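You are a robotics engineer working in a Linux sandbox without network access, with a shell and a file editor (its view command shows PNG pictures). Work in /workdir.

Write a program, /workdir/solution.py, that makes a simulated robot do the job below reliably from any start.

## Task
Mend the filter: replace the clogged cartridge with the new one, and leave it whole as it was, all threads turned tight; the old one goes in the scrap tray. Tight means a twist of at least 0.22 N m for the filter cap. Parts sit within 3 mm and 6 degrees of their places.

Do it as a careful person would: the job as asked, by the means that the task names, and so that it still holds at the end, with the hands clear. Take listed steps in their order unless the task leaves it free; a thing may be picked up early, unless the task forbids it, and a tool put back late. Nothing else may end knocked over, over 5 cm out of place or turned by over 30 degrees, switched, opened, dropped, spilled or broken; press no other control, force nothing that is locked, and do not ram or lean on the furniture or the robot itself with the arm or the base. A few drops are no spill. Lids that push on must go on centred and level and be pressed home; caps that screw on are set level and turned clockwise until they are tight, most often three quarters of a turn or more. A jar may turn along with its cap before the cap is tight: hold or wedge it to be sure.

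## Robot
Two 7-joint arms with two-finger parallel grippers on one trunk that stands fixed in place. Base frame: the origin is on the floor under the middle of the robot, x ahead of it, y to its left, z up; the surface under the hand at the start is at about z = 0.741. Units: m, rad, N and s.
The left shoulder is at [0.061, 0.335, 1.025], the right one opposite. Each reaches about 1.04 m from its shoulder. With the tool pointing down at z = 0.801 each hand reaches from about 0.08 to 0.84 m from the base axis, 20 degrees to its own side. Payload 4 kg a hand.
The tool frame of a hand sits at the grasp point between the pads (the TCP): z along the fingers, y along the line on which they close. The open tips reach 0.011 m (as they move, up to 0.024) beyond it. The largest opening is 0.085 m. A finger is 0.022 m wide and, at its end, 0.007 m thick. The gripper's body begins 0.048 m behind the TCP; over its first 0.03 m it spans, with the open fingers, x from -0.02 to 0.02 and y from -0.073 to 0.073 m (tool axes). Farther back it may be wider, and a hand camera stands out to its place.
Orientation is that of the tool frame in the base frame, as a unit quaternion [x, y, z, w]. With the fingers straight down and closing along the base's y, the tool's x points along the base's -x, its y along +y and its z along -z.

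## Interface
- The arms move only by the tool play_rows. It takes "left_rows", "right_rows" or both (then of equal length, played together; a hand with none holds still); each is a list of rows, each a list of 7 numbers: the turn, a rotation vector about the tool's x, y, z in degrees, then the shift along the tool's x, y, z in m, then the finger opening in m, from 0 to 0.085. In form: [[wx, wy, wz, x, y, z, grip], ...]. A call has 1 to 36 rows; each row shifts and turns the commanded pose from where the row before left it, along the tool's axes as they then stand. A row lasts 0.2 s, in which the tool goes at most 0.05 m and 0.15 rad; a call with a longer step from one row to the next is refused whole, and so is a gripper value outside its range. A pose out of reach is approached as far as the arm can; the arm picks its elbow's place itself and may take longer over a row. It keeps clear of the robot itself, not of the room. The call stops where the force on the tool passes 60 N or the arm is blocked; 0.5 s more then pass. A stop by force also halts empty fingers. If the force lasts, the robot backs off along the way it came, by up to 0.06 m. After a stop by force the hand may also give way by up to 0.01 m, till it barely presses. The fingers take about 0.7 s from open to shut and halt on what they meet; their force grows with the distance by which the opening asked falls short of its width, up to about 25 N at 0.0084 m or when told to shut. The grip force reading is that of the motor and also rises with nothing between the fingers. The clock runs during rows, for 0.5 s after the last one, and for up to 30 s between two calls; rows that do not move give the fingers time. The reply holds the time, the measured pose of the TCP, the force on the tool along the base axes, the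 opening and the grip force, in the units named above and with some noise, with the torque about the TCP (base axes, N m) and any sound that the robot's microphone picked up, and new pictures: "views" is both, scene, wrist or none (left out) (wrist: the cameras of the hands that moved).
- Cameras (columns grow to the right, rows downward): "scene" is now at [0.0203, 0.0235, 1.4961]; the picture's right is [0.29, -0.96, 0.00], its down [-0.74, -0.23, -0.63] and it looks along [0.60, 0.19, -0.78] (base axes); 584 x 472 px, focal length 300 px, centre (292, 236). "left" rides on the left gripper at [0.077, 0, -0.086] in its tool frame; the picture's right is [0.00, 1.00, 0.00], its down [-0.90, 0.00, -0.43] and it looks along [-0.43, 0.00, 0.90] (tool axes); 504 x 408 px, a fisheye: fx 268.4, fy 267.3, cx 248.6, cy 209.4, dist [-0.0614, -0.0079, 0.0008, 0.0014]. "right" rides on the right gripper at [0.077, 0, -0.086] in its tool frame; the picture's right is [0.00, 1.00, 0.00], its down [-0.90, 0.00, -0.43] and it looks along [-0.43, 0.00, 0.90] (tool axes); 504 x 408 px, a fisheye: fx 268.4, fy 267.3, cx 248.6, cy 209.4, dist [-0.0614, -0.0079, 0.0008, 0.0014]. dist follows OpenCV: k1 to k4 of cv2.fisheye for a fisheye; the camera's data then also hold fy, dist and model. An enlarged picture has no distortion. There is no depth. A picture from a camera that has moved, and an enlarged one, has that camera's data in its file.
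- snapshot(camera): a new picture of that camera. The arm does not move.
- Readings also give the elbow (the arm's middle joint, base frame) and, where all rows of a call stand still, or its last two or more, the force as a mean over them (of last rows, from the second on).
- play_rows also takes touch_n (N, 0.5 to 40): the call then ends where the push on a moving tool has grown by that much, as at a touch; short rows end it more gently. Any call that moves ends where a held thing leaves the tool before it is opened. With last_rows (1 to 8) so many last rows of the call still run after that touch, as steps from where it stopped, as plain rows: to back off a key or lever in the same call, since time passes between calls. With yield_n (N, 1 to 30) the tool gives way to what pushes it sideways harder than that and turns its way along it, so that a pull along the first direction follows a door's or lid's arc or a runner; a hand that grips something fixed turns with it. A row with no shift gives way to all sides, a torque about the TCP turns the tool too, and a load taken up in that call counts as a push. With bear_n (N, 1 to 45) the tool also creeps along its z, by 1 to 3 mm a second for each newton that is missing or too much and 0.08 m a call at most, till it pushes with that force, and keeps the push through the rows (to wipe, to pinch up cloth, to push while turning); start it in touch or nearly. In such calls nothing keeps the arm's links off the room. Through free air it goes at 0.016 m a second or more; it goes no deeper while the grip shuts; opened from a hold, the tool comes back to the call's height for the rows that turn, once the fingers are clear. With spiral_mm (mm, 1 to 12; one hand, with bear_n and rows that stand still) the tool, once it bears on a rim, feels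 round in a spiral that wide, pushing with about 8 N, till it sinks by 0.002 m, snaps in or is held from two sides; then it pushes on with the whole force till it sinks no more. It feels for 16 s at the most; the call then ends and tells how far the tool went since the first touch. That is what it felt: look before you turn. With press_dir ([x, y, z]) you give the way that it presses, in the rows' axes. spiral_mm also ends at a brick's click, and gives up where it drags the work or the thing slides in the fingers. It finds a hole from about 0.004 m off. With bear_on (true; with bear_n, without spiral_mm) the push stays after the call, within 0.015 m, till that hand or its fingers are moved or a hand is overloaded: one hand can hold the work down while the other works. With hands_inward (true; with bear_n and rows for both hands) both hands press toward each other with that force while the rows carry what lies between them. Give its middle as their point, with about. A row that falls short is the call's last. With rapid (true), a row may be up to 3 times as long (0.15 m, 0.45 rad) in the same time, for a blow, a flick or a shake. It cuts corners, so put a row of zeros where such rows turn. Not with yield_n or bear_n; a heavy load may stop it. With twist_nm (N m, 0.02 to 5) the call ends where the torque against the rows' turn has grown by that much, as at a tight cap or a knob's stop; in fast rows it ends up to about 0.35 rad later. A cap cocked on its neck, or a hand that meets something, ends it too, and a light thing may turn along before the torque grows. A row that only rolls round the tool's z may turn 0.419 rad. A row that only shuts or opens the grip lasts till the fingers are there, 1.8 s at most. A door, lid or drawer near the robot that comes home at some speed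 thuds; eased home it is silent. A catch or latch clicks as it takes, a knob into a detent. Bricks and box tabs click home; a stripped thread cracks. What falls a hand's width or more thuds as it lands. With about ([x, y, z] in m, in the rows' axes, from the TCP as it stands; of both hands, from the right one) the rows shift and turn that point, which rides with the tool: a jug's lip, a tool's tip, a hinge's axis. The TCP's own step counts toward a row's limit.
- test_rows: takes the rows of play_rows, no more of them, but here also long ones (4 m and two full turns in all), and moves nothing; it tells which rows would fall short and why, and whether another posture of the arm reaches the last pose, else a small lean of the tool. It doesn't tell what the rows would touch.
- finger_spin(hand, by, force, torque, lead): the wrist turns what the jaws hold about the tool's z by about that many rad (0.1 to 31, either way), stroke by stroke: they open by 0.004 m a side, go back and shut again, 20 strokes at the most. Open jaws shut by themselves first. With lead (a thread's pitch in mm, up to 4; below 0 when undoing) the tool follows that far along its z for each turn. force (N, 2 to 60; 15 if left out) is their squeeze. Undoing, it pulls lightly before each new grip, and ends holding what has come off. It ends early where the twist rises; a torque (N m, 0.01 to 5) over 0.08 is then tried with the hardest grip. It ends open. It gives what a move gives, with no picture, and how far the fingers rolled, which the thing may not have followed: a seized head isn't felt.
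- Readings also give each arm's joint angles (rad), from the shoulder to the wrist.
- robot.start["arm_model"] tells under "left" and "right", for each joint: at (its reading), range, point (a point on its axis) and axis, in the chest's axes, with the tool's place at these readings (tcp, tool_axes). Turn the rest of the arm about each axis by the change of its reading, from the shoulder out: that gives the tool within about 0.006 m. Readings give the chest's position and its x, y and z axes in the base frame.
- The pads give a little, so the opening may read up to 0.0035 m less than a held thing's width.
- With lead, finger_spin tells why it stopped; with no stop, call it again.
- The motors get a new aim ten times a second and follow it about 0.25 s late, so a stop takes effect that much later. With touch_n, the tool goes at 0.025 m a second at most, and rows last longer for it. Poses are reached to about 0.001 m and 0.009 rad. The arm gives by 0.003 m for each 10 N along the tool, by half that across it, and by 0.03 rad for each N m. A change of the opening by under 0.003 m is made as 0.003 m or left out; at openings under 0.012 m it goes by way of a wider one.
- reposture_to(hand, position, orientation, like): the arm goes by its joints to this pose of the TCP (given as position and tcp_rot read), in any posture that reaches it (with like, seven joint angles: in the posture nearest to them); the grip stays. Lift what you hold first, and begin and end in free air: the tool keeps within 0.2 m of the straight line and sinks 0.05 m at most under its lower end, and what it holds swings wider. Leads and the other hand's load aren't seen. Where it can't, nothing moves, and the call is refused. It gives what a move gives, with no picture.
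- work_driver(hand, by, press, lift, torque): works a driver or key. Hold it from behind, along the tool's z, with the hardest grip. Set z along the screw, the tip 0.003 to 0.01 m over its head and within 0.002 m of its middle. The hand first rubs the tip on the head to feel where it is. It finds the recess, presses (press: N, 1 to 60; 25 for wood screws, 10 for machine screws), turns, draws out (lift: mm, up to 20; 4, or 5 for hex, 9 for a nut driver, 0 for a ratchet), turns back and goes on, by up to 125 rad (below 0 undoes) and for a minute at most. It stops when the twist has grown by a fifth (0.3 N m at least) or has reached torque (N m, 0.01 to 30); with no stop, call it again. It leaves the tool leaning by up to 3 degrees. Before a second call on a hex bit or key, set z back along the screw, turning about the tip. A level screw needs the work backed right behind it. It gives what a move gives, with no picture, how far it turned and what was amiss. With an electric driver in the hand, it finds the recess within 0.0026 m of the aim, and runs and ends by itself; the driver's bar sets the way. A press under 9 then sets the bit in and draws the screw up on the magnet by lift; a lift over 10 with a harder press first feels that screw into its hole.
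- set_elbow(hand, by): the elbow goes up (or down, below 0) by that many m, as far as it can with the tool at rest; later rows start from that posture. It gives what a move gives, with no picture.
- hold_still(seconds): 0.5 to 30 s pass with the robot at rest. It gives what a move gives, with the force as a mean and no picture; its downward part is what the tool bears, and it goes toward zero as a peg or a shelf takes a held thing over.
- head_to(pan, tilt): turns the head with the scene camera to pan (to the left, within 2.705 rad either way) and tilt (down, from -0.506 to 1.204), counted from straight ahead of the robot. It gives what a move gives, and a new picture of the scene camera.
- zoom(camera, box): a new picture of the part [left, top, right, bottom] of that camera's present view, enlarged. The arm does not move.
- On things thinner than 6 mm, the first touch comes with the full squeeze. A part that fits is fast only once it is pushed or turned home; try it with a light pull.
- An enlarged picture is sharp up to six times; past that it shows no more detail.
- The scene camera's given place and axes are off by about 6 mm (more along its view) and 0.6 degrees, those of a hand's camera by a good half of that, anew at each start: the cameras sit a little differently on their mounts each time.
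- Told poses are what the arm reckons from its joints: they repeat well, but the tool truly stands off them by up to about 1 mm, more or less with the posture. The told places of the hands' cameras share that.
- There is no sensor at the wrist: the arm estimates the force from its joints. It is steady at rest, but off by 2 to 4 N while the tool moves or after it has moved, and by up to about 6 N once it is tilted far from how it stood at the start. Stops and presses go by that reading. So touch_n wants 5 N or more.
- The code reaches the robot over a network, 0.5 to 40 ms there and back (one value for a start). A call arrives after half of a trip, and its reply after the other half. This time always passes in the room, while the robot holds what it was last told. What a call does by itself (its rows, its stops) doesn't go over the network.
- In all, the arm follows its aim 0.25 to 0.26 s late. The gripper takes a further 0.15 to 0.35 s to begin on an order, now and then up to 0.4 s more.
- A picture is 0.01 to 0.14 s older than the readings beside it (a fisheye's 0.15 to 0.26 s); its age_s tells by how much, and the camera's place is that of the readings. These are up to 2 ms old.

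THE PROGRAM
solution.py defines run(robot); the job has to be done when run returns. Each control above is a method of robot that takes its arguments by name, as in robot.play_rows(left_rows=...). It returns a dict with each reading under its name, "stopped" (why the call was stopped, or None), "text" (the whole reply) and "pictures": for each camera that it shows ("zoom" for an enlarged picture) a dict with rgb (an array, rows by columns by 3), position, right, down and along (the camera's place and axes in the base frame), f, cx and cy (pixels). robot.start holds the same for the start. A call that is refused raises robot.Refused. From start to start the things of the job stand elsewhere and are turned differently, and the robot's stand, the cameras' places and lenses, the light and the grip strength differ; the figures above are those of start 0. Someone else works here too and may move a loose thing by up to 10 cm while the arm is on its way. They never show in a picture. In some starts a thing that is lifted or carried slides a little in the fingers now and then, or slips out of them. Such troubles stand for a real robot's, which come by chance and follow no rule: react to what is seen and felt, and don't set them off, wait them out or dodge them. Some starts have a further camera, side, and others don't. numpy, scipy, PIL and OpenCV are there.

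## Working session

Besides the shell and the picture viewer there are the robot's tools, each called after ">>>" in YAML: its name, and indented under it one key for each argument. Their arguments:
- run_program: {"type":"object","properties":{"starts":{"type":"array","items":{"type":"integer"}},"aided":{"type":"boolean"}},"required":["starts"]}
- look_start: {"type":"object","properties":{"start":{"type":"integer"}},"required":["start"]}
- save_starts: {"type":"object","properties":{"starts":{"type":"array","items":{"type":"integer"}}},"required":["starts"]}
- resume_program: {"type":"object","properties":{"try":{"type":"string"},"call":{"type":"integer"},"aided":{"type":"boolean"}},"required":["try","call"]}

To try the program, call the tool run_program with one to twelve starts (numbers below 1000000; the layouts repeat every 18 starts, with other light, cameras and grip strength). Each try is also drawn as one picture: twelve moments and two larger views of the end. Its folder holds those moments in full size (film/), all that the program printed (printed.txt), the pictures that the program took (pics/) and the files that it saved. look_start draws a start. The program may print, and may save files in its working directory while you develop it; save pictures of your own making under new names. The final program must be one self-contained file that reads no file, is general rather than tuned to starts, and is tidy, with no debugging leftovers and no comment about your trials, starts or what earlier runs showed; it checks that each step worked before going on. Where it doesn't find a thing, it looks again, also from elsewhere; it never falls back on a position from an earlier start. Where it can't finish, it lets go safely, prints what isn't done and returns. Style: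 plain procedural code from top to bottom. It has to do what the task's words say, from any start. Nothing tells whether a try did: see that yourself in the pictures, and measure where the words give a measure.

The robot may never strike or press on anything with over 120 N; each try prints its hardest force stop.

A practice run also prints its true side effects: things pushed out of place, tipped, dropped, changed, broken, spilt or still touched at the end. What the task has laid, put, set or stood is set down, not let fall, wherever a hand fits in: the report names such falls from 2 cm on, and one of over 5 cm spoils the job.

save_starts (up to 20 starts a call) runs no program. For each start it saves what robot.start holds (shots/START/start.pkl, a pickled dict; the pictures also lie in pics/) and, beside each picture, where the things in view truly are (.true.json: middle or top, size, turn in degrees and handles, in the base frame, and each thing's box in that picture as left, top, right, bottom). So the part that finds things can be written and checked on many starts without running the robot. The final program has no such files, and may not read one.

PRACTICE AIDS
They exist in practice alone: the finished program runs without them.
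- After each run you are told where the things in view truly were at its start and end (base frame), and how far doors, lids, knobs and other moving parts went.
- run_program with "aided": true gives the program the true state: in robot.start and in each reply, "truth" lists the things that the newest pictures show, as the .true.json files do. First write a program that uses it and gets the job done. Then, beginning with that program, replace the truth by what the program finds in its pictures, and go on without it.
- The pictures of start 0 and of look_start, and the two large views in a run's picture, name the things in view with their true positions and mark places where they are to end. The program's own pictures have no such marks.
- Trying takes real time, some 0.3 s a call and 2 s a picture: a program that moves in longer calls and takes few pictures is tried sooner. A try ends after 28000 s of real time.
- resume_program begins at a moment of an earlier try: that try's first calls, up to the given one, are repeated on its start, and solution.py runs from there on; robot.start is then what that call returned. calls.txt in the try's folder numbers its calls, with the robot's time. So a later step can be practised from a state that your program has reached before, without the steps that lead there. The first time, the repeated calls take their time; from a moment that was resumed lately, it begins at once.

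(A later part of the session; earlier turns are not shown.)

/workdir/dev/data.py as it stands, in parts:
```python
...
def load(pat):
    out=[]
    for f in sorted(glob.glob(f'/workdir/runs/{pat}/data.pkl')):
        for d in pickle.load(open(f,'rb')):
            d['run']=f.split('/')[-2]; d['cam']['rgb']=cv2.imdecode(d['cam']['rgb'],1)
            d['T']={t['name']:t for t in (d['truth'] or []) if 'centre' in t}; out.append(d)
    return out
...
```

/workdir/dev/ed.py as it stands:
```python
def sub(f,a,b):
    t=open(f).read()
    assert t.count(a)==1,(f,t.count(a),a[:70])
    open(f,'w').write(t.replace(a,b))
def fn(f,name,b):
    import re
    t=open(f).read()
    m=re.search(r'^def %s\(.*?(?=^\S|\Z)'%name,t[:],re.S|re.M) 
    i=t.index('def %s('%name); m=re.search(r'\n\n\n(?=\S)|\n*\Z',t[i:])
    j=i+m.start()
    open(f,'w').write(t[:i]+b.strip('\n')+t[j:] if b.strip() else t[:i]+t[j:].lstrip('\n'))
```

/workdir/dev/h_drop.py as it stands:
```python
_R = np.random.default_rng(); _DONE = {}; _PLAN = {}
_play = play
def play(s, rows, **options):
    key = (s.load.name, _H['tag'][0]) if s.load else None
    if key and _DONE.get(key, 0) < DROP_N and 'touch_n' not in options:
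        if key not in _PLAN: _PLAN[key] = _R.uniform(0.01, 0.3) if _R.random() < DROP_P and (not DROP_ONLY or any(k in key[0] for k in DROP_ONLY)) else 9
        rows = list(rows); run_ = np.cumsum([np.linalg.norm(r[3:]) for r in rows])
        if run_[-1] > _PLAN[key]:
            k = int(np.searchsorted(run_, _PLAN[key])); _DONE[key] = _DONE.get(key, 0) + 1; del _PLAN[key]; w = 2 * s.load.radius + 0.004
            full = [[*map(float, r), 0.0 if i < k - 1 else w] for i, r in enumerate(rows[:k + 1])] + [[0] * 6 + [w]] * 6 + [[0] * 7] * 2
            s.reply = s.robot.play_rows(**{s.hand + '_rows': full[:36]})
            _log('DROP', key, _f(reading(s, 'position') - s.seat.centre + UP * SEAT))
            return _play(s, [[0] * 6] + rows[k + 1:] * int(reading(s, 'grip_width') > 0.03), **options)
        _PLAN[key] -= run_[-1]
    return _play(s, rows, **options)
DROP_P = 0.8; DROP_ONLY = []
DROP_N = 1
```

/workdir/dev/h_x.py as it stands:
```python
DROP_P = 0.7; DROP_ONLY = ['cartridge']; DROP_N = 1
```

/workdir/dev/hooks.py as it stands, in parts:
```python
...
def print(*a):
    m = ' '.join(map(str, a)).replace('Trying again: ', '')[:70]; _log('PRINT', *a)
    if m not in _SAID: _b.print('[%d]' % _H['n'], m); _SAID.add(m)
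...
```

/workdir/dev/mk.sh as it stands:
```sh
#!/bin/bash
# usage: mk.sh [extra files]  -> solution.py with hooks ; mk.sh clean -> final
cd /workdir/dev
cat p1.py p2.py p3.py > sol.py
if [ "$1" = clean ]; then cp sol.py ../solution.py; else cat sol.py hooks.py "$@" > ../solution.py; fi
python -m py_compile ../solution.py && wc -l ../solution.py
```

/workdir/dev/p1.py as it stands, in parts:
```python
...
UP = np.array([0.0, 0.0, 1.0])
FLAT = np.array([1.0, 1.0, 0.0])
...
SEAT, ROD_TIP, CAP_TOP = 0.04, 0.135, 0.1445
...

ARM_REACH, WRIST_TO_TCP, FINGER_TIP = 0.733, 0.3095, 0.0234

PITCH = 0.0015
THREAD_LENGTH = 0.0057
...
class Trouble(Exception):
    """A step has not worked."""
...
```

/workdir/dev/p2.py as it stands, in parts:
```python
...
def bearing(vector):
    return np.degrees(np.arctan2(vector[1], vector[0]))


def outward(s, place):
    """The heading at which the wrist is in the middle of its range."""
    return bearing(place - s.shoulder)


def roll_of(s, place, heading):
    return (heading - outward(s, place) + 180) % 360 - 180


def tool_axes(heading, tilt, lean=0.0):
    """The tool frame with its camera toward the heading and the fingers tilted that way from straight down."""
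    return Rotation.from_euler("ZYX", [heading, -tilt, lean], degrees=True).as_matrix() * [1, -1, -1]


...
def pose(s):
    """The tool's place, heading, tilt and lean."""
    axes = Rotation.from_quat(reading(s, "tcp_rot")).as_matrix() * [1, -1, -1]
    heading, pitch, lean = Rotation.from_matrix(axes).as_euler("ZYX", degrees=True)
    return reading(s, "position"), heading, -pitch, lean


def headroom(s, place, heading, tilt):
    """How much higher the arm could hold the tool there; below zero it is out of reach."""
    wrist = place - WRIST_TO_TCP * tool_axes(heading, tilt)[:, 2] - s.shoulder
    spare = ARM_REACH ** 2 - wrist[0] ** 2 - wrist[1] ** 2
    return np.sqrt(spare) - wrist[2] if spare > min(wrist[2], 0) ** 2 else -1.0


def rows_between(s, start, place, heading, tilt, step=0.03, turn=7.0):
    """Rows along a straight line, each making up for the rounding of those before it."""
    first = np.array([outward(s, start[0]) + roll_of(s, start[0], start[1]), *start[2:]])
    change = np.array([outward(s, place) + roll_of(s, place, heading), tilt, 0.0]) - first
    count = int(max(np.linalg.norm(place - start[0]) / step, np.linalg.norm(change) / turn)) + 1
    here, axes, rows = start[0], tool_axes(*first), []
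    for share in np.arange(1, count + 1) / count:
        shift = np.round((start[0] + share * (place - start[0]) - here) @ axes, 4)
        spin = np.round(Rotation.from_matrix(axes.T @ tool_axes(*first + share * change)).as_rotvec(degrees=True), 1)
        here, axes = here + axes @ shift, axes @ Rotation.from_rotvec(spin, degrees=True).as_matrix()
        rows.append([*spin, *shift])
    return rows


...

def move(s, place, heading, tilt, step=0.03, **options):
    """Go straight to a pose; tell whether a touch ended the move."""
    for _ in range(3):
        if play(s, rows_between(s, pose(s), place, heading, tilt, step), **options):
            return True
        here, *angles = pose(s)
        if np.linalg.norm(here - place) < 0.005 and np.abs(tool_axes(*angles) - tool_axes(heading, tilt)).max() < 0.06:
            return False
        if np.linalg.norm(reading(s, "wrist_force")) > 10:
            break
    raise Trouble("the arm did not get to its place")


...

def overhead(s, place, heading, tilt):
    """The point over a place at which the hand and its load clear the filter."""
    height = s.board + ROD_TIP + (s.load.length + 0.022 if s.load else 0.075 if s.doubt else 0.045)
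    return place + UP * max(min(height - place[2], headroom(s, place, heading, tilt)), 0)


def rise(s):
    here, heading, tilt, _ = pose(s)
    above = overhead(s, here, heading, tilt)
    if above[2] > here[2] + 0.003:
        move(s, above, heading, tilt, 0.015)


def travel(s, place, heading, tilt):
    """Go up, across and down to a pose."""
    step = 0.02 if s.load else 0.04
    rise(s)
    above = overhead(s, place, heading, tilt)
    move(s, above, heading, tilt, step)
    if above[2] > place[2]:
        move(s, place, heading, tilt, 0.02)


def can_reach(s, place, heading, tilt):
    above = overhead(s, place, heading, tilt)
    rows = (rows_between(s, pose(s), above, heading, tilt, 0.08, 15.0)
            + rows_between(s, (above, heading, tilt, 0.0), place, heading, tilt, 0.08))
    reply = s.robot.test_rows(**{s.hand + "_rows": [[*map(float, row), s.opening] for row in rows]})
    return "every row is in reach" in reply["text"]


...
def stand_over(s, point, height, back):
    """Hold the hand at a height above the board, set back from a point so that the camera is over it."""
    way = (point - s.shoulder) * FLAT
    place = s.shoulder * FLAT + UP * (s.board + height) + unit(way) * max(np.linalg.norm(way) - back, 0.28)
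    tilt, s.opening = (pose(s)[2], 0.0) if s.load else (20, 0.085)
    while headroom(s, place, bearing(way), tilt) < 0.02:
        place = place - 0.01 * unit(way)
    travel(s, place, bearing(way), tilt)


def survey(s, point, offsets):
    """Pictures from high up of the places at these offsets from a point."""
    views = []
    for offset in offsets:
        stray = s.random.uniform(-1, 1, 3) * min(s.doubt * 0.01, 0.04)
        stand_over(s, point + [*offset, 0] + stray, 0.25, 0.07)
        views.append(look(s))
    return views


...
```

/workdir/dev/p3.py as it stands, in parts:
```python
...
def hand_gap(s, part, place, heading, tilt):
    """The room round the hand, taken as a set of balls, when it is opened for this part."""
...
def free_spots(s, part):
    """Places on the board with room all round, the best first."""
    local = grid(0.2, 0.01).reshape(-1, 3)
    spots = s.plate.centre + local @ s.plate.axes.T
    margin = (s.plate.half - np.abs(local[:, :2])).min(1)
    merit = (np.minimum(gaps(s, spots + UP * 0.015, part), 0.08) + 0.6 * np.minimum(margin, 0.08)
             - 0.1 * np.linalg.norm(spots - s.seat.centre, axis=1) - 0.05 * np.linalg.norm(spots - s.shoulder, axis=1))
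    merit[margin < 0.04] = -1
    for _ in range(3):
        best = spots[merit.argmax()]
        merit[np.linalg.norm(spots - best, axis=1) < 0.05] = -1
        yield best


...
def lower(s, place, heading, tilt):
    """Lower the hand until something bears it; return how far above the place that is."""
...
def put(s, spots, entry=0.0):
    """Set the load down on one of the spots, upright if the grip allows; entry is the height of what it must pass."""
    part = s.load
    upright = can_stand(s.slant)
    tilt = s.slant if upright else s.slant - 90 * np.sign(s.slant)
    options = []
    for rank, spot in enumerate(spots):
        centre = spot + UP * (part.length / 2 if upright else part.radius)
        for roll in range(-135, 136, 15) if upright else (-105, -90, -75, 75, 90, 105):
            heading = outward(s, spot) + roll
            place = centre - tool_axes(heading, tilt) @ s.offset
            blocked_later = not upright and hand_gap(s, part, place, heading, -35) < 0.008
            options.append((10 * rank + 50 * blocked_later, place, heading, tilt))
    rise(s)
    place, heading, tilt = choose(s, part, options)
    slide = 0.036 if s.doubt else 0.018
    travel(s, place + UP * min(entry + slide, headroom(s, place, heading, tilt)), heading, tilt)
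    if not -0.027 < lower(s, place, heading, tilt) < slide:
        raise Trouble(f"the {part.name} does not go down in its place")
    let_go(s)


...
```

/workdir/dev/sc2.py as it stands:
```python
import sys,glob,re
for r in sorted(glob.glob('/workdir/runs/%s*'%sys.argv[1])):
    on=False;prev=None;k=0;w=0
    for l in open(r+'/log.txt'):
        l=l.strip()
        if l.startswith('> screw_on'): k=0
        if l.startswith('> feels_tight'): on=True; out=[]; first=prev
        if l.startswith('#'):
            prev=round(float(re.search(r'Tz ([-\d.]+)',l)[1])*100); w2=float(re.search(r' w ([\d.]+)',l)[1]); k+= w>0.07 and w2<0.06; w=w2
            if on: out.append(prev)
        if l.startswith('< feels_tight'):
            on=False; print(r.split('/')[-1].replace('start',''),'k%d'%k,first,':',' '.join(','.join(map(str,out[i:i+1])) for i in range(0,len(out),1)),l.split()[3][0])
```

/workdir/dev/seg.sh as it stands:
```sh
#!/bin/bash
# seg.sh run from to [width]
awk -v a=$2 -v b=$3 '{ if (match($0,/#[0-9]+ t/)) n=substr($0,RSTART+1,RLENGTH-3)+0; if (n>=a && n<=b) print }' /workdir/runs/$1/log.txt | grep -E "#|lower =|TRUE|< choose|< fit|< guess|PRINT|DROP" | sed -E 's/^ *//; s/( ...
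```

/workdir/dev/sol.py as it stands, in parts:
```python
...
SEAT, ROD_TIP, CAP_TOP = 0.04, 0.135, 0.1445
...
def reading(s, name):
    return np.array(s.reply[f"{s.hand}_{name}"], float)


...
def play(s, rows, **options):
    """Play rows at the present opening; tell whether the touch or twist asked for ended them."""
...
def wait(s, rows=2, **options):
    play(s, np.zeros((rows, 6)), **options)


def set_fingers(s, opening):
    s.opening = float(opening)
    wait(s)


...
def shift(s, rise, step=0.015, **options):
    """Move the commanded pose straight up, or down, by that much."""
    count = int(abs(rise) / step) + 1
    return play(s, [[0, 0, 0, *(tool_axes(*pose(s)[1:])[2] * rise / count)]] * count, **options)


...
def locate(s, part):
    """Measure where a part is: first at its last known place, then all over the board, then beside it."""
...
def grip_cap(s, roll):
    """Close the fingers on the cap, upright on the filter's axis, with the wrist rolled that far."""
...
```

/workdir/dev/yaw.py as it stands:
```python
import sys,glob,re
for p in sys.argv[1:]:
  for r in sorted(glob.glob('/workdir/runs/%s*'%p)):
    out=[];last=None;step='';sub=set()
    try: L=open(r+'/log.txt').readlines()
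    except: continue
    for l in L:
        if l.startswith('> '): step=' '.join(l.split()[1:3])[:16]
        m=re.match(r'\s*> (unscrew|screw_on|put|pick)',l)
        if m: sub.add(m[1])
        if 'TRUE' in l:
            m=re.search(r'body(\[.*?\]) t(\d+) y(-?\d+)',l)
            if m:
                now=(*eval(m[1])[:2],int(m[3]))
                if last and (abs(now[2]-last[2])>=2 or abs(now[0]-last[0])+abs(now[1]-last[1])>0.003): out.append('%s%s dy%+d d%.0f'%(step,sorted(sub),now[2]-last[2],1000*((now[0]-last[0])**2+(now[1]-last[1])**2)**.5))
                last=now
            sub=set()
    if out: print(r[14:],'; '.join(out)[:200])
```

```bash
cd /workdir/dev && cat > e24.py <<'EOF'
from ed import *
sub('p1.py','''ARM_REACH, WRIST_TO_TCP, FINGER_TIP = 0.733, 0.3095, 0.0234
''','''ARM_REACH, WRIST_TO_TCP, FINGER_TIP = 0.733, 0.3095, 0.0234
LONGEST_SLIDE = 0.036
''')
fn('p2.py','overhead','')
fn('p2.py','rows_between','''
def overhead(s, place, heading, tilt):
    """The point over a place at which the hand clears all things; a load is kept low except over the filter."""
    height = ROD_TIP + (0.075 if s.doubt else 0.045)
    if s.load:
        room = np.linalg.norm((place - s.seat.centre) * FLAT) - 2 * s.load.radius
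        height = max(np.interp(room, [0.01, 0.045], [ROD_TIP, 0.08]) + s.load.length + 0.022, ROD_TIP + 0.015)
    return place + UP * max(min(s.board + height - place[2], headroom(s, place, heading, tilt)), 0)


def rows_between(s, start, place, heading, tilt, step=0.03, turn=7.0, aloft=False):
    """Rows along a straight line or, aloft, over all things on it; each makes up for the rounding of the last."""
    first = np.array([outward(s, start[0]) + roll_of(s, start[0], start[1]), *start[2:]])
    change = np.array([outward(s, place) + roll_of(s, place, heading), tilt, 0.0]) - first
    count = int(max(np.linalg.norm(place - start[0]) / step, np.linalg.norm(change) / turn)) + 1
    here, axes, rows = start[0], tool_axes(*first), []
    for share in np.arange(1, count + 1) / count:
        point, angles = start[0] + share * (place - start[0]), first + share * change
        if aloft:
            point = overhead(s, point, *angles[:2])
        stride = np.round((point - here) @ axes, 4)
        spin = np.round(Rotation.from_matrix(axes.T @ tool_axes(*angles)).as_rotvec(degrees=True), 1)
        here, axes = here + axes @ stride, axes @ Rotation.from_rotvec(spin, degrees=True).as_matrix()
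        rows.append([*spin, *stride])
    return rows
''')
sub('p2.py','''def move(s, place, heading, tilt, step=0.03, **options):
    """Go straight to a pose; tell whether a touch ended the move."""''','''def move(s, place, heading, tilt, step=0.03, aloft=False, **options):
    """Go to a pose; tell whether a touch ended the move."""''')
sub('p2.py','''rows_between(s, pose(s), place, heading, tilt, step), **options)''','''rows_between(s, pose(s), place, heading, tilt, step, aloft=aloft), **options)''')
fn('p2.py','travel','''
def travel(s, place, heading, tilt):
    """Go up, across and down to a pose."""
    rise(s)
    above = overhead(s, place, heading, tilt)
    move(s, above, heading, tilt, 0.018 if s.load else 0.04, aloft=bool(s.load))
    if above[2] > place[2] + 0.002:
        move(s, place, heading, tilt, 0.02)
''')
sub('p2.py','''    travel(s, place, bearing(way), tilt)
''','''    travel(s, overhead(s, place, bearing(way), tilt) if s.load else place, bearing(way), tilt)
''')
sub('p2.py','''stray, 0.25, 0.07)''','''stray, 0.18 if s.load else 0.25, 0.07)''')
fn('p3.py','choose','''
def awkwardness(s, part, place, heading, tilt):
    """A cost for a rolled wrist and a cramped hand; infinite where the arm could not lift the part."""
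    roll = abs(roll_of(s, place, heading))
    if roll >= 150 or place[2] + headroom(s, place, heading, tilt) < s.board + ROD_TIP + part.length:
        return np.inf
    return roll / 10 + (max(0.008 - hand_gap(s, part, place, heading, tilt), 0) * 2000) ** 2


def choose(s, part, options):
    """Of (cost, place, heading, tilt), the cheapest pose that leaves the hand room and is in reach."""
    ranked = [(cost + awkwardness(s, part, *option) + s.random.uniform(0, min(4 * s.doubt, 12)), option)
              for cost, *option in options]
    for cost, option in sorted(ranked, key=lambda entry: entry[0])[:60]:
        if cost < np.inf and can_reach(s, *option):
            return option
    raise Trouble(f"the hand finds no way to handle the {part.name}")
''')
sub('p3.py','''            blocked_later = not upright and hand_gap(s, part, place, heading, -35) < 0.008
            options.append((10 * rank + 50 * blocked_later, place, heading, tilt))
''','''            next_grip = 0 if upright else min(awkwardness(s, part, place, heading, -35), 100)
            options.append((10 * rank + 2 * next_grip, place, heading, tilt))
''')
sub('p3.py','''    slide = 0.036 if s.doubt else 0.018
    travel(s, place + UP * min(entry + slide, headroom(s, place, heading, tilt)), heading, tilt)
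    if not -0.027 < lower(s, place, heading, tilt) < slide:
''','''    travel(s, place + UP * min(entry + LONGEST_SLIDE, headroom(s, place, heading, tilt)), heading, tilt)
    if not -0.027 < lower(s, place, heading, tilt) < LONGEST_SLIDE:
''')
EOF
python e24.py && ./mk.sh h_drop.py h_x.py; awk '{ if (match($0,/#[0-9]+ t/)) n=substr($0,RSTART+1,RLENGTH-3)+0; if (n>=186 && n<=200) print }' ../runs/021_start112/log.txt | grep -E "choose =|test:" | sed 's/^ *//' | cut -c1-260; grep -c "test:" ../runs/021_start116/log.txt ../runs/021_start124/log.txt; grep -h "test:" ../runs/02[01]*/log.txt | sed -E 's/^ *//; s/[-0-9.]+/N/g' | sort | uniq -c | sort -rn | head -5
```

```text
1189 ../solution.py
< choose = ([0.6256, -0.0131, 0.7685],102.9,-25) clogged cartridge[0.6277, -0.0225, 0.7626][0.22, -0.97, 0.0]
< choose = ([0.6266, -0.0123, 0.7704],103.4,-24.47) clogged cartridge[0.6277, -0.0225, 0.7626][0.22, -0.97, 0.0]
../runs/021_start116/log.txt:59
../runs/021_start124/log.txt:0
     12 test: right hand would fall short: row N, N, N, N, N, N (row N: joint N at its end (N is at the shoulder); short by N m and N rad; no clear posture reaches the last pose from here)
      7 test: right hand would fall short: row N, N, N, N, N (row N: joint N at its end (N is at the shoulder); short by N m and N rad; no clear posture reaches the last pose from here)
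      7 test: right hand would fall short: row N, N, N (row N: joint N at its end (N is at the shoulder); short by N m and N rad; no clear posture reaches the last pose from here; it does with the tool turned
      5 test: right hand would fall short: row N, N, N, N (row N: joint N at its end (N is at the shoulder); short by N m and N rad; no clear posture reaches the last pose from here; it does with the tool t
      5 test: left hand would fall short: row N, N, N, N, N (row N: joint N at its end (N is at the shoulder); short by N m and N rad; no clear posture reaches the last pose from here; it does with the tool
```

```bash
cd /workdir && awk '/> choose/{c=0; h=$0} /test:/{c++; t=$0} /< choose/{ if (c) { sub(/^ */,"",h); print c, substr(h,1,70); print substr($0,1,170); print substr(t,1,230)} }' runs/021_start116/log.txt; grep -n "gauge" runs/021_start116/log.txt | tail -1; python - <<'EOF'
import pickle,glob,numpy as np
d=pickle.load(open(sorted(glob.glob('/workdir/shots/*/start.pkl'))[0],'rb'))
m=d['arm_model']['right']
print([ (np.round(j['range'],2).tolist()) for j in (m['joints'] if isinstance(m,dict) and 'joints' in m else [])] or m.keys())
EOF
```

```text
43 > choose clogged cartridge <generator object grips at 0x7
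    < choose = ([0.2924, -0.1761, 0.7861],29.14,10) clogged cartridge[0.3125, -0.1649, 0.7739][-0.87, -0.49, 0.01]
         test: right hand would fall short: row 4 (row 4: joint 4 at its end (1 is at the shoulder); short by 0.032 m and 0.0 rad; no clear posture reaches the last pose from here; it does with the tool turned by [-
7 > choose clogged cartridge ((0,[0.2999, -0.1956, 0.8061],-106.7,54.85)
    < choose = ([0.2979, -0.2083, 0.8061],88.3,54.85) clogged cartridge[0.2986, -0.2013, 0.7726][0.22, -0.97, 0.0]
         test: right hand would fall short: row 8, 9, 10, 11 (row 8: joint 4 at its end (1 is at the shoulder); short by 0.001 m and 0.175 rad; no clear posture reaches the last pose from here; it does with the tool
9 > choose clogged cartridge <generator object grips at 0x7
    < choose = ([0.2981, -0.2027, 0.814],103.1,15) clogged cartridge[0.2981, -0.2027, 0.7918][0.0, 0.0, 1.0]
         test: right hand would fall short: row 6 (row 6: joint 4 at its end (1 is at the shoulder); short by 0.025 m and 0.0 rad; another posture of the arm reaches the last pose)
31:  < gauge [0.4348, -0.0489, 0.7945] [0.0025, 0.0019, 0.001, 0.005, -0.0025, 0.0008] [0.9932, 0.9852, 1.024]
dict_keys(['at', 'range', 'point', 'axis', 'slides', 'tcp', 'tool_axes'])
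```

```bash
cd /workdir/dev && cat > e25.py <<'EOF'
from ed import *
sub('p3.py','''    merit[margin < 0.04] = -1
''','''    merit[(margin < 0.04) | (np.linalg.norm((spots - s.shoulder) * FLAT, axis=1) < 0.32)] = -1
''')
EOF
python e25.py && ./mk.sh
```

```text
1171 ../solution.py
```

>>> run_program:
  starts: [111,114,117,120,130,131,132,133,134,135,137,139]
  aided: true

```text
start 111: the program ran to its end; ended at 495 s after 277 calls; force stops 0; side effects: none; picture: runs/022_start111/film.png
truly, at the start (base frame, m): new cartridge middle [0.583, 0.283, 0.788], turned 156.0 degrees; filter bowl middle [0.524, 0.073, 0.832], turned -87.0 degrees; filter cap middle [0.524, 0.073, 0.882], turned -87.0 degrees; clogged cartridge middle [0.524, 0.073, 0.828], turned -87.0 degrees; scrap tray top [0.521, -0.086, 0.754], turned -87.0 degrees; green coupling middle [0.567, 0.393, 0.758], turned -122.0 degrees; blue coupling middle [0.612, 0.455, 0.758], turned -90.0 degrees; orange coupling middle [0.661, 0.397, 0.758], turned -118.0 degrees; pink coupling middle [0.705, 0.459, 0.758], turned -90.0 degrees; green tube middle [0.558, 0.605, 0.753]; filter body middle [0.524, 0.073, 0.817], turned -87.0 degrees; scrap tray middle [0.521, -0.086, 0.765], turned -87.0 degrees; orange tube middle [0.652, 0.609, 0.753]; inlet block middle [0.825, 0.442, 0.789], turned -87.0 degrees; filter leaflet middle [0.752, 0.084, 0.882], turned -87.0 degrees; filter work board middle [0.584, 0.076, 0.745], turned -87.0 degrees
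truly, at the end (base frame, m): new cartridge middle [0.522, 0.073, 0.828], turned 132.0 degrees; filter bowl middle [0.522, 0.073, 0.832], turned -85.0 degrees; filter cap middle [0.523, 0.073, 0.882], turned 174.0 degrees; clogged cartridge middle [0.521, -0.085, 0.792], turned -100.0 degrees; scrap tray top [0.521, -0.086, 0.754], turned -87.0 degrees; filter body middle [0.523, 0.073, 0.817], turned -87.0 degrees; scrap tray middle [0.521, -0.086, 0.765], turned -87.0 degrees; filter work board middle [0.583, 0.076, 0.745], turned -87.0 degrees; filter leaflet middle [0.752, 0.084, 0.882], turned -87.0 degrees
[275] The filter is mended.
calls 277 time 494.7 hand left cpu 10

start 114: the program ran to its end; ended at 514 s after 277 calls; force stops 0; side effects: none; picture: runs/022_start114/film.png
truly, at the start (base frame, m): new cartridge middle [0.732, 0.158, 0.788], turned 126.0 degrees; filter bowl middle [0.673, -0.006, 0.832], turned -101.0 degrees; filter cap middle [0.673, -0.006, 0.882], turned -101.0 degrees; clogged cartridge middle [0.673, -0.006, 0.828], turned -101.0 degrees; scrap tray top [0.633, -0.159, 0.754], turned -101.0 degrees; scrap tray middle [0.633, -0.159, 0.765], turned -101.0 degrees; filter body middle [0.673, -0.006, 0.817], turned -101.0 degrees; green coupling middle [0.793, 0.294, 0.758], turned -136.0 degrees
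truly, at the end (base frame, m): new cartridge middle [0.673, -0.005, 0.828], turned 112.0 degrees; filter bowl middle [0.674, -0.006, 0.832], turned -101.0 degrees; filter cap middle [0.673, -0.006, 0.882], turned 159.0 degrees; clogged cartridge middle [0.636, -0.16, 0.792], turned -114.0 degrees; scrap tray top [0.633, -0.159, 0.754], turned -101.0 degrees; filter body middle [0.673, -0.006, 0.817], turned -101.0 degrees
[275] The filter is mended.
calls 277 time 513.8 hand left cpu 9

start 117: the program ran to its end; ended at 507 s after 277 calls; force stops 0; side effects: none; picture: runs/022_start117/film.png
truly, at the start (base frame, m): new cartridge middle [0.726, 0.171, 0.791], turned 66.0 degrees; filter bowl middle [0.64, 0.019, 0.835], turned -95.0 degrees; filter cap middle [0.64, 0.019, 0.885], turned -95.0 degrees; clogged cartridge middle [0.64, 0.019, 0.831], turned -95.0 degrees; scrap tray top [0.616, -0.138, 0.757], turned -95.0 degrees; scrap tray middle [0.616, -0.138, 0.768], turned -95.0 degrees; filter body middle [0.64, 0.019, 0.82], turned -95.0 degrees; filter work board middle [0.7, 0.014, 0.748], turned -95.0 degrees
truly, at the end (base frame, m): new cartridge middle [0.64, 0.02, 0.831], turned 48.0 degrees; filter bowl middle [0.64, 0.02, 0.835], turned -93.0 degrees; filter cap middle [0.639, 0.02, 0.885], turned 157.0 degrees; clogged cartridge middle [0.619, -0.138, 0.795], turned -112.0 degrees; scrap tray top [0.616, -0.137, 0.757], turned -95.0 degrees; filter body middle [0.639, 0.02, 0.82], turned -95.0 degrees; scrap tray middle [0.616, -0.137, 0.768], turned -95.0 degrees
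[275] The filter is mended.
calls 277 time 507.4 hand left cpu 9

start 120: the program ran to its end; ended at 498 s after 277 calls; force stops 0; side effects: none; picture: runs/022_start120/film.png
truly, at the start (base frame, m): new cartridge middle [0.507, 0.174, 0.785], turned -135.0 degrees; filter bowl middle [0.598, -0.008, 0.829], turned -84.0 degrees; filter cap middle [0.598, -0.008, 0.878], turned -84.0 degrees; clogged cartridge middle [0.598, -0.008, 0.825], turned -84.0 degrees; scrap tray top [0.606, -0.166, 0.751], turned -84.0 degrees; scrap tray middle [0.606, -0.166, 0.762], turned -84.0 degrees; filter body middle [0.598, -0.008, 0.814], turned -84.0 degrees; green coupling middle [0.622, 0.314, 0.755], turned -118.0 degrees; filter work board middle [0.658, -0.001, 0.742], turned -84.0 degrees
truly, at the end (base frame, m): new cartridge middle [0.598, -0.008, 0.825], turned -142.0 degrees; filter bowl middle [0.599, -0.008, 0.829], turned -85.0 degrees; filter cap middle [0.599, -0.008, 0.878], turned 180.0 degrees; clogged cartridge middle [0.606, -0.166, 0.789], turned -93.0 degrees; scrap tray top [0.606, -0.166, 0.751], turned -84.0 degrees; filter body middle [0.599, -0.008, 0.814], turned -84.0 degrees; filter work board middle [0.658, -0.001, 0.742], turned -84.0 degrees
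[275] The filter is mended.
calls 277 time 498.1 hand left cpu 10

start 130: the program ran to its end; ended at 493 s after 278 calls; force stops 0; side effects: none; picture: runs/022_start130/film.png
truly, at the start (base frame, m): new cartridge middle [0.66, -0.117, 0.788], turned 79.0 degrees; filter bowl middle [0.557, -0.153, 0.832], turned -105.0 degrees; filter cap middle [0.557, -0.153, 0.882], turned -105.0 degrees; clogged cartridge middle [0.557, -0.153, 0.828], turned -105.0 degrees; scrap tray top [0.508, -0.303, 0.754], turned -105.0 degrees; green coupling middle [0.694, 0.14, 0.758], turned -139.0 degrees; filter body middle [0.557, -0.153, 0.817], turned -105.0 degrees; scrap tray middle [0.508, -0.303, 0.765], turned -105.0 degrees; filter work board middle [0.615, -0.168, 0.745], turned -105.0 degrees; blue coupling middle [0.755, 0.186, 0.758], turned -107.0 degrees; orange coupling middle [0.785, 0.116, 0.758], turned -135.0 degrees
truly, at the end (base frame, m): new cartridge middle [0.556, -0.153, 0.828], turned 78.0 degrees; filter bowl middle [0.557, -0.153, 0.832], turned -104.0 degrees; filter cap middle [0.557, -0.153, 0.882], turned 153.0 degrees; clogged cartridge middle [0.51, -0.301, 0.792], turned -121.0 degrees; scrap tray top [0.508, -0.303, 0.754], turned -105.0 degrees; scrap tray middle [0.508, -0.303, 0.765], turned -105.0 degrees; filter body middle [0.557, -0.153, 0.817], turned -105.0 degrees; filter work board middle [0.615, -0.168, 0.745], turned -105.0 degrees; filter leaflet middle [0.778, -0.211, 0.882], turned -105.0 degrees
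[276] The filter is mended.
calls 278 time 492.7 hand right cpu 10

start 131: the program ran to its end; ended at 500 s after 278 calls; force stops 0; side effects: none; picture: runs/022_start131/film.png
truly, at the start (base frame, m): new cartridge middle [0.51, 0.076, 0.786], turned -150.0 degrees; filter bowl middle [0.514, -0.112, 0.83], turned -96.0 degrees; filter cap middle [0.514, -0.112, 0.88], turned -96.0 degrees; clogged cartridge middle [0.514, -0.112, 0.826], turned -96.0 degrees; scrap tray top [0.487, -0.268, 0.752], turned -96.0 degrees; scrap tray middle [0.487, -0.268, 0.763], turned -96.0 degrees; filter body middle [0.514, -0.112, 0.816], turned -96.0 degrees; green coupling middle [0.605, 0.197, 0.756], turned -131.0 degrees; filter leaflet middle [0.741, -0.136, 0.881], turned -96.0 degrees; filter work board middle [0.573, -0.119, 0.744], turned -96.0 degrees; orange coupling middle [0.699, 0.187, 0.756], turned -126.0 degrees; blue coupling middle [0.658, 0.252, 0.756], turned -98.0 degrees; pink coupling middle [0.752, 0.242, 0.756], turned -98.0 degrees
truly, at the end (base frame, m): new cartridge middle [0.514, -0.113, 0.826], turned -167.0 degrees; filter bowl middle [0.514, -0.112, 0.83], turned -97.0 degrees; filter cap middle [0.514, -0.112, 0.88], turned 165.0 degrees; clogged cartridge middle [0.489, -0.268, 0.79], turned -114.0 degrees; scrap tray top [0.487, -0.268, 0.752], turned -96.0 degrees; scrap tray middle [0.487, -0.268, 0.763], turned -96.0 degrees; filter body middle [0.514, -0.112, 0.816], turned -96.0 degrees; filter work board middle [0.573, -0.119, 0.744], turned -96.0 degrees; filter leaflet middle [0.741, -0.136, 0.881], turned -96.0 degrees; green tube middle [0.628, 0.409, 0.752]
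[276] The filter is mended.
calls 278 time 500.4 hand right cpu 10

start 132: the program ran to its end; ended at 545 s after 299 calls; force stops 0; side effects: none; picture: runs/022_start132/film.png
truly, at the start (base frame, m): new cartridge middle [0.732, 0.158, 0.784], turned 126.0 degrees; filter bowl middle [0.673, -0.006, 0.828], turned -101.0 degrees; filter cap middle [0.673, -0.006, 0.878], turned -101.0 degrees; clogged cartridge middle [0.673, -0.006, 0.824], turned -101.0 degrees; scrap tray top [0.633, -0.159, 0.75], turned -101.0 degrees; scrap tray middle [0.633, -0.159, 0.761], turned -101.0 degrees; filter body middle [0.673, -0.006, 0.813], turned -101.0 degrees
truly, at the end (base frame, m): new cartridge middle [0.674, -0.005, 0.824], turned 112.0 degrees; filter bowl middle [0.674, -0.006, 0.828], turned -86.0 degrees; filter cap middle [0.673, -0.005, 0.878], turned 156.0 degrees; clogged cartridge middle [0.635, -0.158, 0.788], turned -114.0 degrees; scrap tray top [0.633, -0.159, 0.75], turned -101.0 degrees; filter body middle [0.673, -0.005, 0.813], turned -102.0 degrees
[297] The filter is mended.
calls 299 time 544.6 hand left cpu 14

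start 133: the program ran to its end; ended at 520 s after 311 calls; force stops 0; side effects: none; picture: runs/022_start133/film.png
truly, at the start (base frame, m): new cartridge middle [0.496, 0.206, 0.795], turned -19.0 degrees; filter bowl middle [0.502, -0.016, 0.839], turned -100.0 degrees; filter cap middle [0.502, -0.016, 0.889], turned -100.0 degrees; clogged cartridge middle [0.502, -0.016, 0.835], turned -100.0 degrees; scrap tray top [0.466, -0.17, 0.761], turned -100.0 degrees; scrap tray middle [0.466, -0.17, 0.772], turned -100.0 degrees; filter body middle [0.502, -0.016, 0.825], turned -100.0 degrees; filter work board middle [0.561, -0.026, 0.753], turned -100.0 degrees; filter leaflet middle [0.728, -0.055, 0.89], turned -100.0 degrees
truly, at the end (base frame, m): new cartridge middle [0.502, -0.015, 0.835], turned -43.0 degrees; filter bowl middle [0.502, -0.015, 0.839], turned -99.0 degrees; filter cap middle [0.502, -0.016, 0.889], turned 166.0 degrees; clogged cartridge middle [0.467, -0.17, 0.799], turned -117.0 degrees; scrap tray top [0.466, -0.17, 0.761], turned -100.0 degrees; filter body middle [0.502, -0.016, 0.825], turned -100.0 degrees; scrap tray middle [0.466, -0.17, 0.772], turned -100.0 degrees; filter work board middle [0.561, -0.026, 0.753], turned -100.0 degrees
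[309] The filter is mended.
calls 311 time 520.0 hand left cpu 10

start 134: the program ran to its end; ended at 521 s after 297 calls; force stops 0; side effects: none; picture: runs/022_start134/film.png
truly, at the start (base frame, m): new cartridge middle [0.479, 0.139, 0.791], turned -103.0 degrees; filter bowl middle [0.434, -0.049, 0.835], turned -88.0 degrees; filter cap middle [0.434, -0.049, 0.885], turned -88.0 degrees; clogged cartridge middle [0.434, -0.049, 0.831], turned -88.0 degrees; scrap tray top [0.431, -0.207, 0.757], turned -88.0 degrees; green coupling middle [0.48, 0.271, 0.761], turned -122.0 degrees; scrap tray middle [0.431, -0.207, 0.768], turned -88.0 degrees; orange coupling middle [0.574, 0.275, 0.761], turned -118.0 degrees; filter body middle [0.434, -0.049, 0.82], turned -88.0 degrees; blue coupling middle [0.525, 0.333, 0.761], turned -90.0 degrees; filter leaflet middle [0.663, -0.039, 0.886], turned -88.0 degrees; filter work board middle [0.494, -0.046, 0.748], turned -88.0 degrees; pink coupling middle [0.619, 0.337, 0.761], turned -90.0 degrees; inlet block middle [0.738, 0.319, 0.792], turned -88.0 degrees; green tube middle [0.472, 0.483, 0.757]
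truly, at the end (base frame, m): new cartridge middle [0.435, -0.049, 0.831], turned -119.0 degrees; filter bowl middle [0.435, -0.049, 0.835], turned -90.0 degrees; filter cap middle [0.435, -0.049, 0.885], turned 165.0 degrees; clogged cartridge middle [0.433, -0.205, 0.795], turned -112.0 degrees; scrap tray top [0.431, -0.207, 0.757], turned -88.0 degrees; scrap tray middle [0.431, -0.207, 0.768], turned -88.0 degrees; filter body middle [0.435, -0.049, 0.82], turned -91.0 degrees; filter leaflet middle [0.663, -0.039, 0.886], turned -88.0 degrees; green tube middle [0.472, 0.483, 0.757]; filter work board middle [0.494, -0.046, 0.748], turned -88.0 degrees; blue coupling middle [0.525, 0.333, 0.761], turned -90.0 degrees; orange tube middle [0.566, 0.487, 0.757]; green coupling middle [0.463, 0.696, 0.761], turned -86.0 degrees; green coupling middle [0.48, 0.271, 0.761], turned -122.0 degrees; orange coupling middle [0.556, 0.7, 0.761], turned -87.0 degrees; orange coupling middle [0.574, 0.275, 0.761], turned -118.0 degrees
[295] The filter is mended.
calls 297 time 520.5 hand right cpu 14

start 135: the program ran to its end; ended at 519 s after 284 calls; force stops 0; side effects: none; picture: runs/022_start135/film.png
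truly, at the start (base frame, m): new cartridge middle [0.726, 0.171, 0.784], turned 66.0 degrees; filter bowl middle [0.64, 0.019, 0.828], turned -95.0 degrees; filter cap middle [0.64, 0.019, 0.877], turned -95.0 degrees; clogged cartridge middle [0.64, 0.019, 0.824], turned -95.0 degrees; scrap tray top [0.616, -0.137, 0.75], turned -95.0 degrees; scrap tray middle [0.616, -0.137, 0.761], turned -95.0 degrees; filter body middle [0.64, 0.019, 0.813], turned -95.0 degrees
truly, at the end (base frame, m): new cartridge middle [0.645, 0.025, 0.824], turned 52.0 degrees; filter bowl middle [0.644, 0.025, 0.828], turned -44.0 degrees; filter cap middle [0.644, 0.025, 0.877], turned -119.0 degrees; clogged cartridge middle [0.618, -0.138, 0.788], turned -25.0 degrees; scrap tray top [0.616, -0.137, 0.75], turned -95.0 degrees; filter body middle [0.644, 0.025, 0.813], turned -11.0 degrees; scrap tray middle [0.616, -0.137, 0.761], turned -95.0 degrees
[282] The filter is mended.
calls 284 time 519.4 hand left cpu 9

start 137: the program ran to its end; ended at 559 s after 339 calls; force stops 0; side effects: none; picture: runs/022_start137/film.png
truly, at the start (base frame, m): new cartridge middle [0.401, 0.164, 0.786], turned 159.0 degrees; filter bowl middle [0.496, 0.0, 0.83], turned -91.0 degrees; filter cap middle [0.496, 0.0, 0.879], turned -91.0 degrees; clogged cartridge middle [0.496, 0.0, 0.826], turned -91.0 degrees; scrap tray top [0.482, -0.158, 0.752], turned -91.0 degrees; scrap tray middle [0.482, -0.158, 0.763], turned -91.0 degrees; green coupling middle [0.563, 0.316, 0.756], turned -126.0 degrees; filter body middle [0.496, 0.0, 0.815], turned -91.0 degrees; blue coupling middle [0.611, 0.375, 0.756], turned -94.0 degrees; orange coupling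 middle [0.657, 0.313, 0.756], turned -122.0 degrees; filter work board middle [0.556, -0.002, 0.743], turned -91.0 degrees
truly, at the end (base frame, m): new cartridge middle [0.495, -0.001, 0.826], turned 168.0 degrees; filter bowl middle [0.494, -0.002, 0.83], turned -93.0 degrees; filter cap middle [0.495, -0.002, 0.879], turned 169.0 degrees; clogged cartridge middle [0.484, -0.159, 0.79], turned -100.0 degrees; scrap tray top [0.482, -0.158, 0.752], turned -91.0 degrees; filter body middle [0.495, -0.002, 0.815], turned -93.0 degrees; scrap tray middle [0.482, -0.158, 0.763], turned -91.0 degrees; filter work board middle [0.556, -0.002, 0.743], turned -91.0 degrees
[200] the bowl slipped out of the fingers
[337] The filter is mended.
calls 339 time 559.2 hand left cpu 19

start 139: the program ran to its end; ended at 506 s after 278 calls; force stops 0; side effects: none; picture: runs/022_start139/film.png
truly, at the start (base frame, m): new cartridge middle [0.523, 0.125, 0.786], turned -112.0 degrees; filter bowl middle [0.642, -0.002, 0.83], turned -86.0 degrees; filter cap middle [0.642, -0.002, 0.879], turned -86.0 degrees; clogged cartridge middle [0.642, -0.002, 0.826], turned -86.0 degrees; scrap tray top [0.642, -0.16, 0.752], turned -86.0 degrees; green coupling middle [0.68, 0.319, 0.756], turned -121.0 degrees; filter body middle [0.642, -0.002, 0.815], turned -86.0 degrees; blue coupling middle [0.723, 0.382, 0.756], turned -89.0 degrees; orange coupling middle [0.774, 0.325, 0.756], turned -117.0 degrees; filter work board middle [0.702, 0.002, 0.743], turned -86.0 degrees; scrap tray middle [0.642, -0.16, 0.763], turned -86.0 degrees
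truly, at the end (base frame, m): new cartridge middle [0.642, -0.002, 0.826], turned -118.0 degrees; filter bowl middle [0.641, -0.001, 0.83], turned -86.0 degrees; filter cap middle [0.642, -0.001, 0.879], turned 174.0 degrees; clogged cartridge middle [0.643, -0.159, 0.79], turned -95.0 degrees; scrap tray top [0.642, -0.16, 0.752], turned -86.0 degrees; filter body middle [0.642, -0.001, 0.815], turned -86.0 degrees
[276] The filter is mended.
calls 278 time 506.0 hand left cpu 10
```

```bash
cd /workdir && dev/seg.sh 022_start135 41 102 | grep -E "w 0.05|TRUE"; python dev/yaw.py 021 022; python dev/sc2.py 022
```

```text
#43 t69.8 [0.6399, 0.019, 0.8927] F [-1.5, 1.0, 0.3] Tz 0.01 w 0.0576  
#44 t73.1 [0.6402, 0.0198, 0.8934] F [1.5, 1.0, -0.8] Tz 0.18 w 0.0576  
#45 t73.8 [0.6401, 0.0198, 0.8934] F [1.9, 0.5, -3.2] Tz 0.19 w 0.0576  
#49 t81.3 [0.6396, 0.019, 0.8928] F [-1.1, 1.4, 0.2] Tz 0.07 w 0.0576  
#50 t84.4 [0.64, 0.0195, 0.8936] F [2.1, 0.4, -0.1] Tz -0.1 w 0.0576  
#51 t85.1 [0.6398, 0.0196, 0.8937] F [2.2, 0.0, -3.7] Tz -0.07 w 0.0576  
#55 t92.7 [0.6395, 0.0188, 0.8929] F [-1.1, 0.6, 0.4] Tz 0.09 w 0.0576  
#56 t95.8 [0.6398, 0.0198, 0.8937] F [2.0, 2.6, -0.5] Tz -0.01 w 0.0576  
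#57 t96.5 [0.6398, 0.0197, 0.8937] F [2.2, 2.5, -2.8] Tz -0.02 w 0.0576  
#61 t103.9 [0.6398, 0.0196, 0.8932] F [-1.2, -0.3, 0.0] Tz 0.18 w 0.0576  
#62 t107.0 [0.6396, 0.0188, 0.894] F [-1.4, 2.5, 0.7] Tz -0.03 w 0.0576  
#63 t107.7 [0.6396, 0.0188, 0.894] F [-0.7, 1.7, -5.1] Tz 0.04 w 0.0576  
#67 t115.3 [0.6399, 0.02, 0.893] F [-1.4, 0.3, 0.9] Tz -0.04 w 0.0576  
#68 t119.2 [0.6395, 0.0188, 0.8936] F [0.4, -2.2, -0.6] Tz -0.04 w 0.0576  
#69 t119.9 [0.6395, 0.0188, 0.8936] F [0.7, -2.5, -3.3] Tz -0.04 w 0.0576  
#73 t128.2 [0.6393, 0.0188, 0.893] F [-2.4, 0.9, 0.8] Tz 0.17 w 0.0576  
#74 t131.3 [0.6398, 0.0197, 0.8938] F [1.9, 3.4, 0.0] Tz -0.06 w 0.0576  
#75 t132.0 [0.6398, 0.0197, 0.8938] F [2.2, 3.1, -2.8] Tz -0.05 w 0.0576  
#79 t139.6 [0.6396, 0.0188, 0.8934] F [-1.6, 1.6, 0.7] Tz -0.05 w 0.0576  
#80 t142.7 [0.6398, 0.0198, 0.8941] F [2.5, 3.0, 0.7] Tz -0.04 w 0.0576  
#81 t143.4 [0.6398, 0.0197, 0.8941] F [3.3, 2.8, -1.9] Tz -0.03 w 0.0576  
#85 t150.8 [0.6392, 0.0184, 0.8933] F [-0.8, 0.4, 0.3] Tz 0.08 w 0.0576  
#86 t153.9 [0.6397, 0.0197, 0.8941] F [1.4, 3.2, -0.9] Tz -0.04 w 0.0576  
#87 t154.6 [0.6396, 0.0196, 0.8954] F [0.3, 3.6, -1.5] Tz -0.08 w 0.0576  
#91 t161.7 [0.6395, 0.0192, 0.8926] F [-0.6, 1.3, -0.1] Tz 0.09 w 0.0572  
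#92 t164.8 [0.6405, 0.0188, 0.8938] F [-0.2, 0.1, -0.5] Tz -0.05 w 0.0569  
#93 t165.5 [0.6396, 0.0194, 0.8965] F [-0.4, 0.8, -0.9] Tz -0.17 w 0.0569  
#94 t167.0 [0.6397, 0.0198, 0.9044] F [-0.5, 0.7, -1.0] Tz -0.17 w 0.0569  
#95 t167.9 [0.6395, 0.0196, 0.9278] F [-1.0, 0.3, -0.4] Tz -0.03 w 0.0569  
#97 t171.1 [0.5385, 0.1404, 0.8961] F [-0.6, 1.1, 0.4] Tz 0.02 w 0.0569  
#98 t172.6 [0.5383, 0.141, 0.8034] F [-1.0, 1.4, 1.2] Tz 0.04 w 0.0569  
#99 t176.0 [0.538, 0.1412, 0.7671] F [-2.2, 1.2, 1.7] Tz 0.18 w 0.0569 STOP 
#100 t176.7 [0.538, 0.141, 0.7672] F [-2.9, 1.2, 5.2] Tz 0.14 w 0.0569  
#101 t177.4 [0.538, 0.141, 0.7673] F [-1.7, 0.6, 1.7] Tz 0.15 w 0.0569  
022_start134 set_aside bowl['pick', 'put', 'unscrew'] dy-3 d1
022_start135 set_aside bowl['pick', 'put', 'unscrew'] dy+84 d7
022_start137 set_aside bowl['pick', 'put', 'unscrew'] dy-2 d3
022_111 k9 -30 : 49 55 T
022_114 k9 -43 : 46 99 T
022_117 k9 -37 : 62 75 T
022_120 k9 -21 : 59 64 T
022_130 k9 -33 : 57 61 T
022_131 k9 16 : 51 72 T
022_132 k9 -25 : 62 87 T
022_133 k1 26 : 30 22 21 22 25 23 21 27 29 26 25 30 32 35 F
022_133 k4 14 : 8 0 11 12 11 10 5 5 6 1 6 -2 11 15 F
022_133 k10 -11 : 32 48 63 T
022_134 k9 -32 : 42 58 T
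022_135 k9 -29 : 21 43 54 T
022_137 k9 -50 : 38 68 T
022_139 k9 -58 : 46 57 T
```

```bash
cd /workdir/dev && cat > h_probe2.py <<'EOF'
def unscrew(s):
    locate(s, s.cap)
    s.seat.centre = s.cap.centre * FLAT + UP * (s.board + SEAT)
    def yaws():
        r = s.robot.snapshot(camera=s.hand); T = {t['name']: t for t in r['truth'] if 'yaw' in t}
        if 'filter body' not in T: T = {t['name']: t for t in s.robot.snapshot(camera='scene')['truth'] if 'yaw' in t}
        return [T.get(k, {}).get('yaw') for k in ('filter body', 'filter cap')]
    def steps(name, a, n):
        out = []
        for _ in range(n):
            play(s, [[0, 0, a, 0, 0, 0]]); out.append(round(reading(s, 'torque')[2] * 100))
        _b.print(name, *out, 'F', reading(s, 'wrist_force'), yaws(), 'crack' in s.reply['text'])
    grip_cap(s, 0); f0 = reading(s, 'wrist_force')[2]; z0 = reading(s, 'position')[2]
    shift(s, 0.008, 0.002); wait(s); _b.print('weight', round(f0 - reading(s, 'wrist_force')[2], 1), round(reading(s, 'position')[2] - z0, 4)); shift(s, -0.008, 0.002)
    grip_cap(s, 0); steps('rest', 0, 1); shift(s, -0.005); steps('undo pressed', -3, 12)
    grip_cap(s, 30); steps('tighten', 3, 22)
    grip_cap(s, 30); shift(s, -0.005); steps('tighten pressed', 3, 12)
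    set_fingers(s, 0.08); rise(s)
    raise ValueError('done')
EOF
./mk.sh h_probe2.py
```

```text
1190 ../solution.py
```

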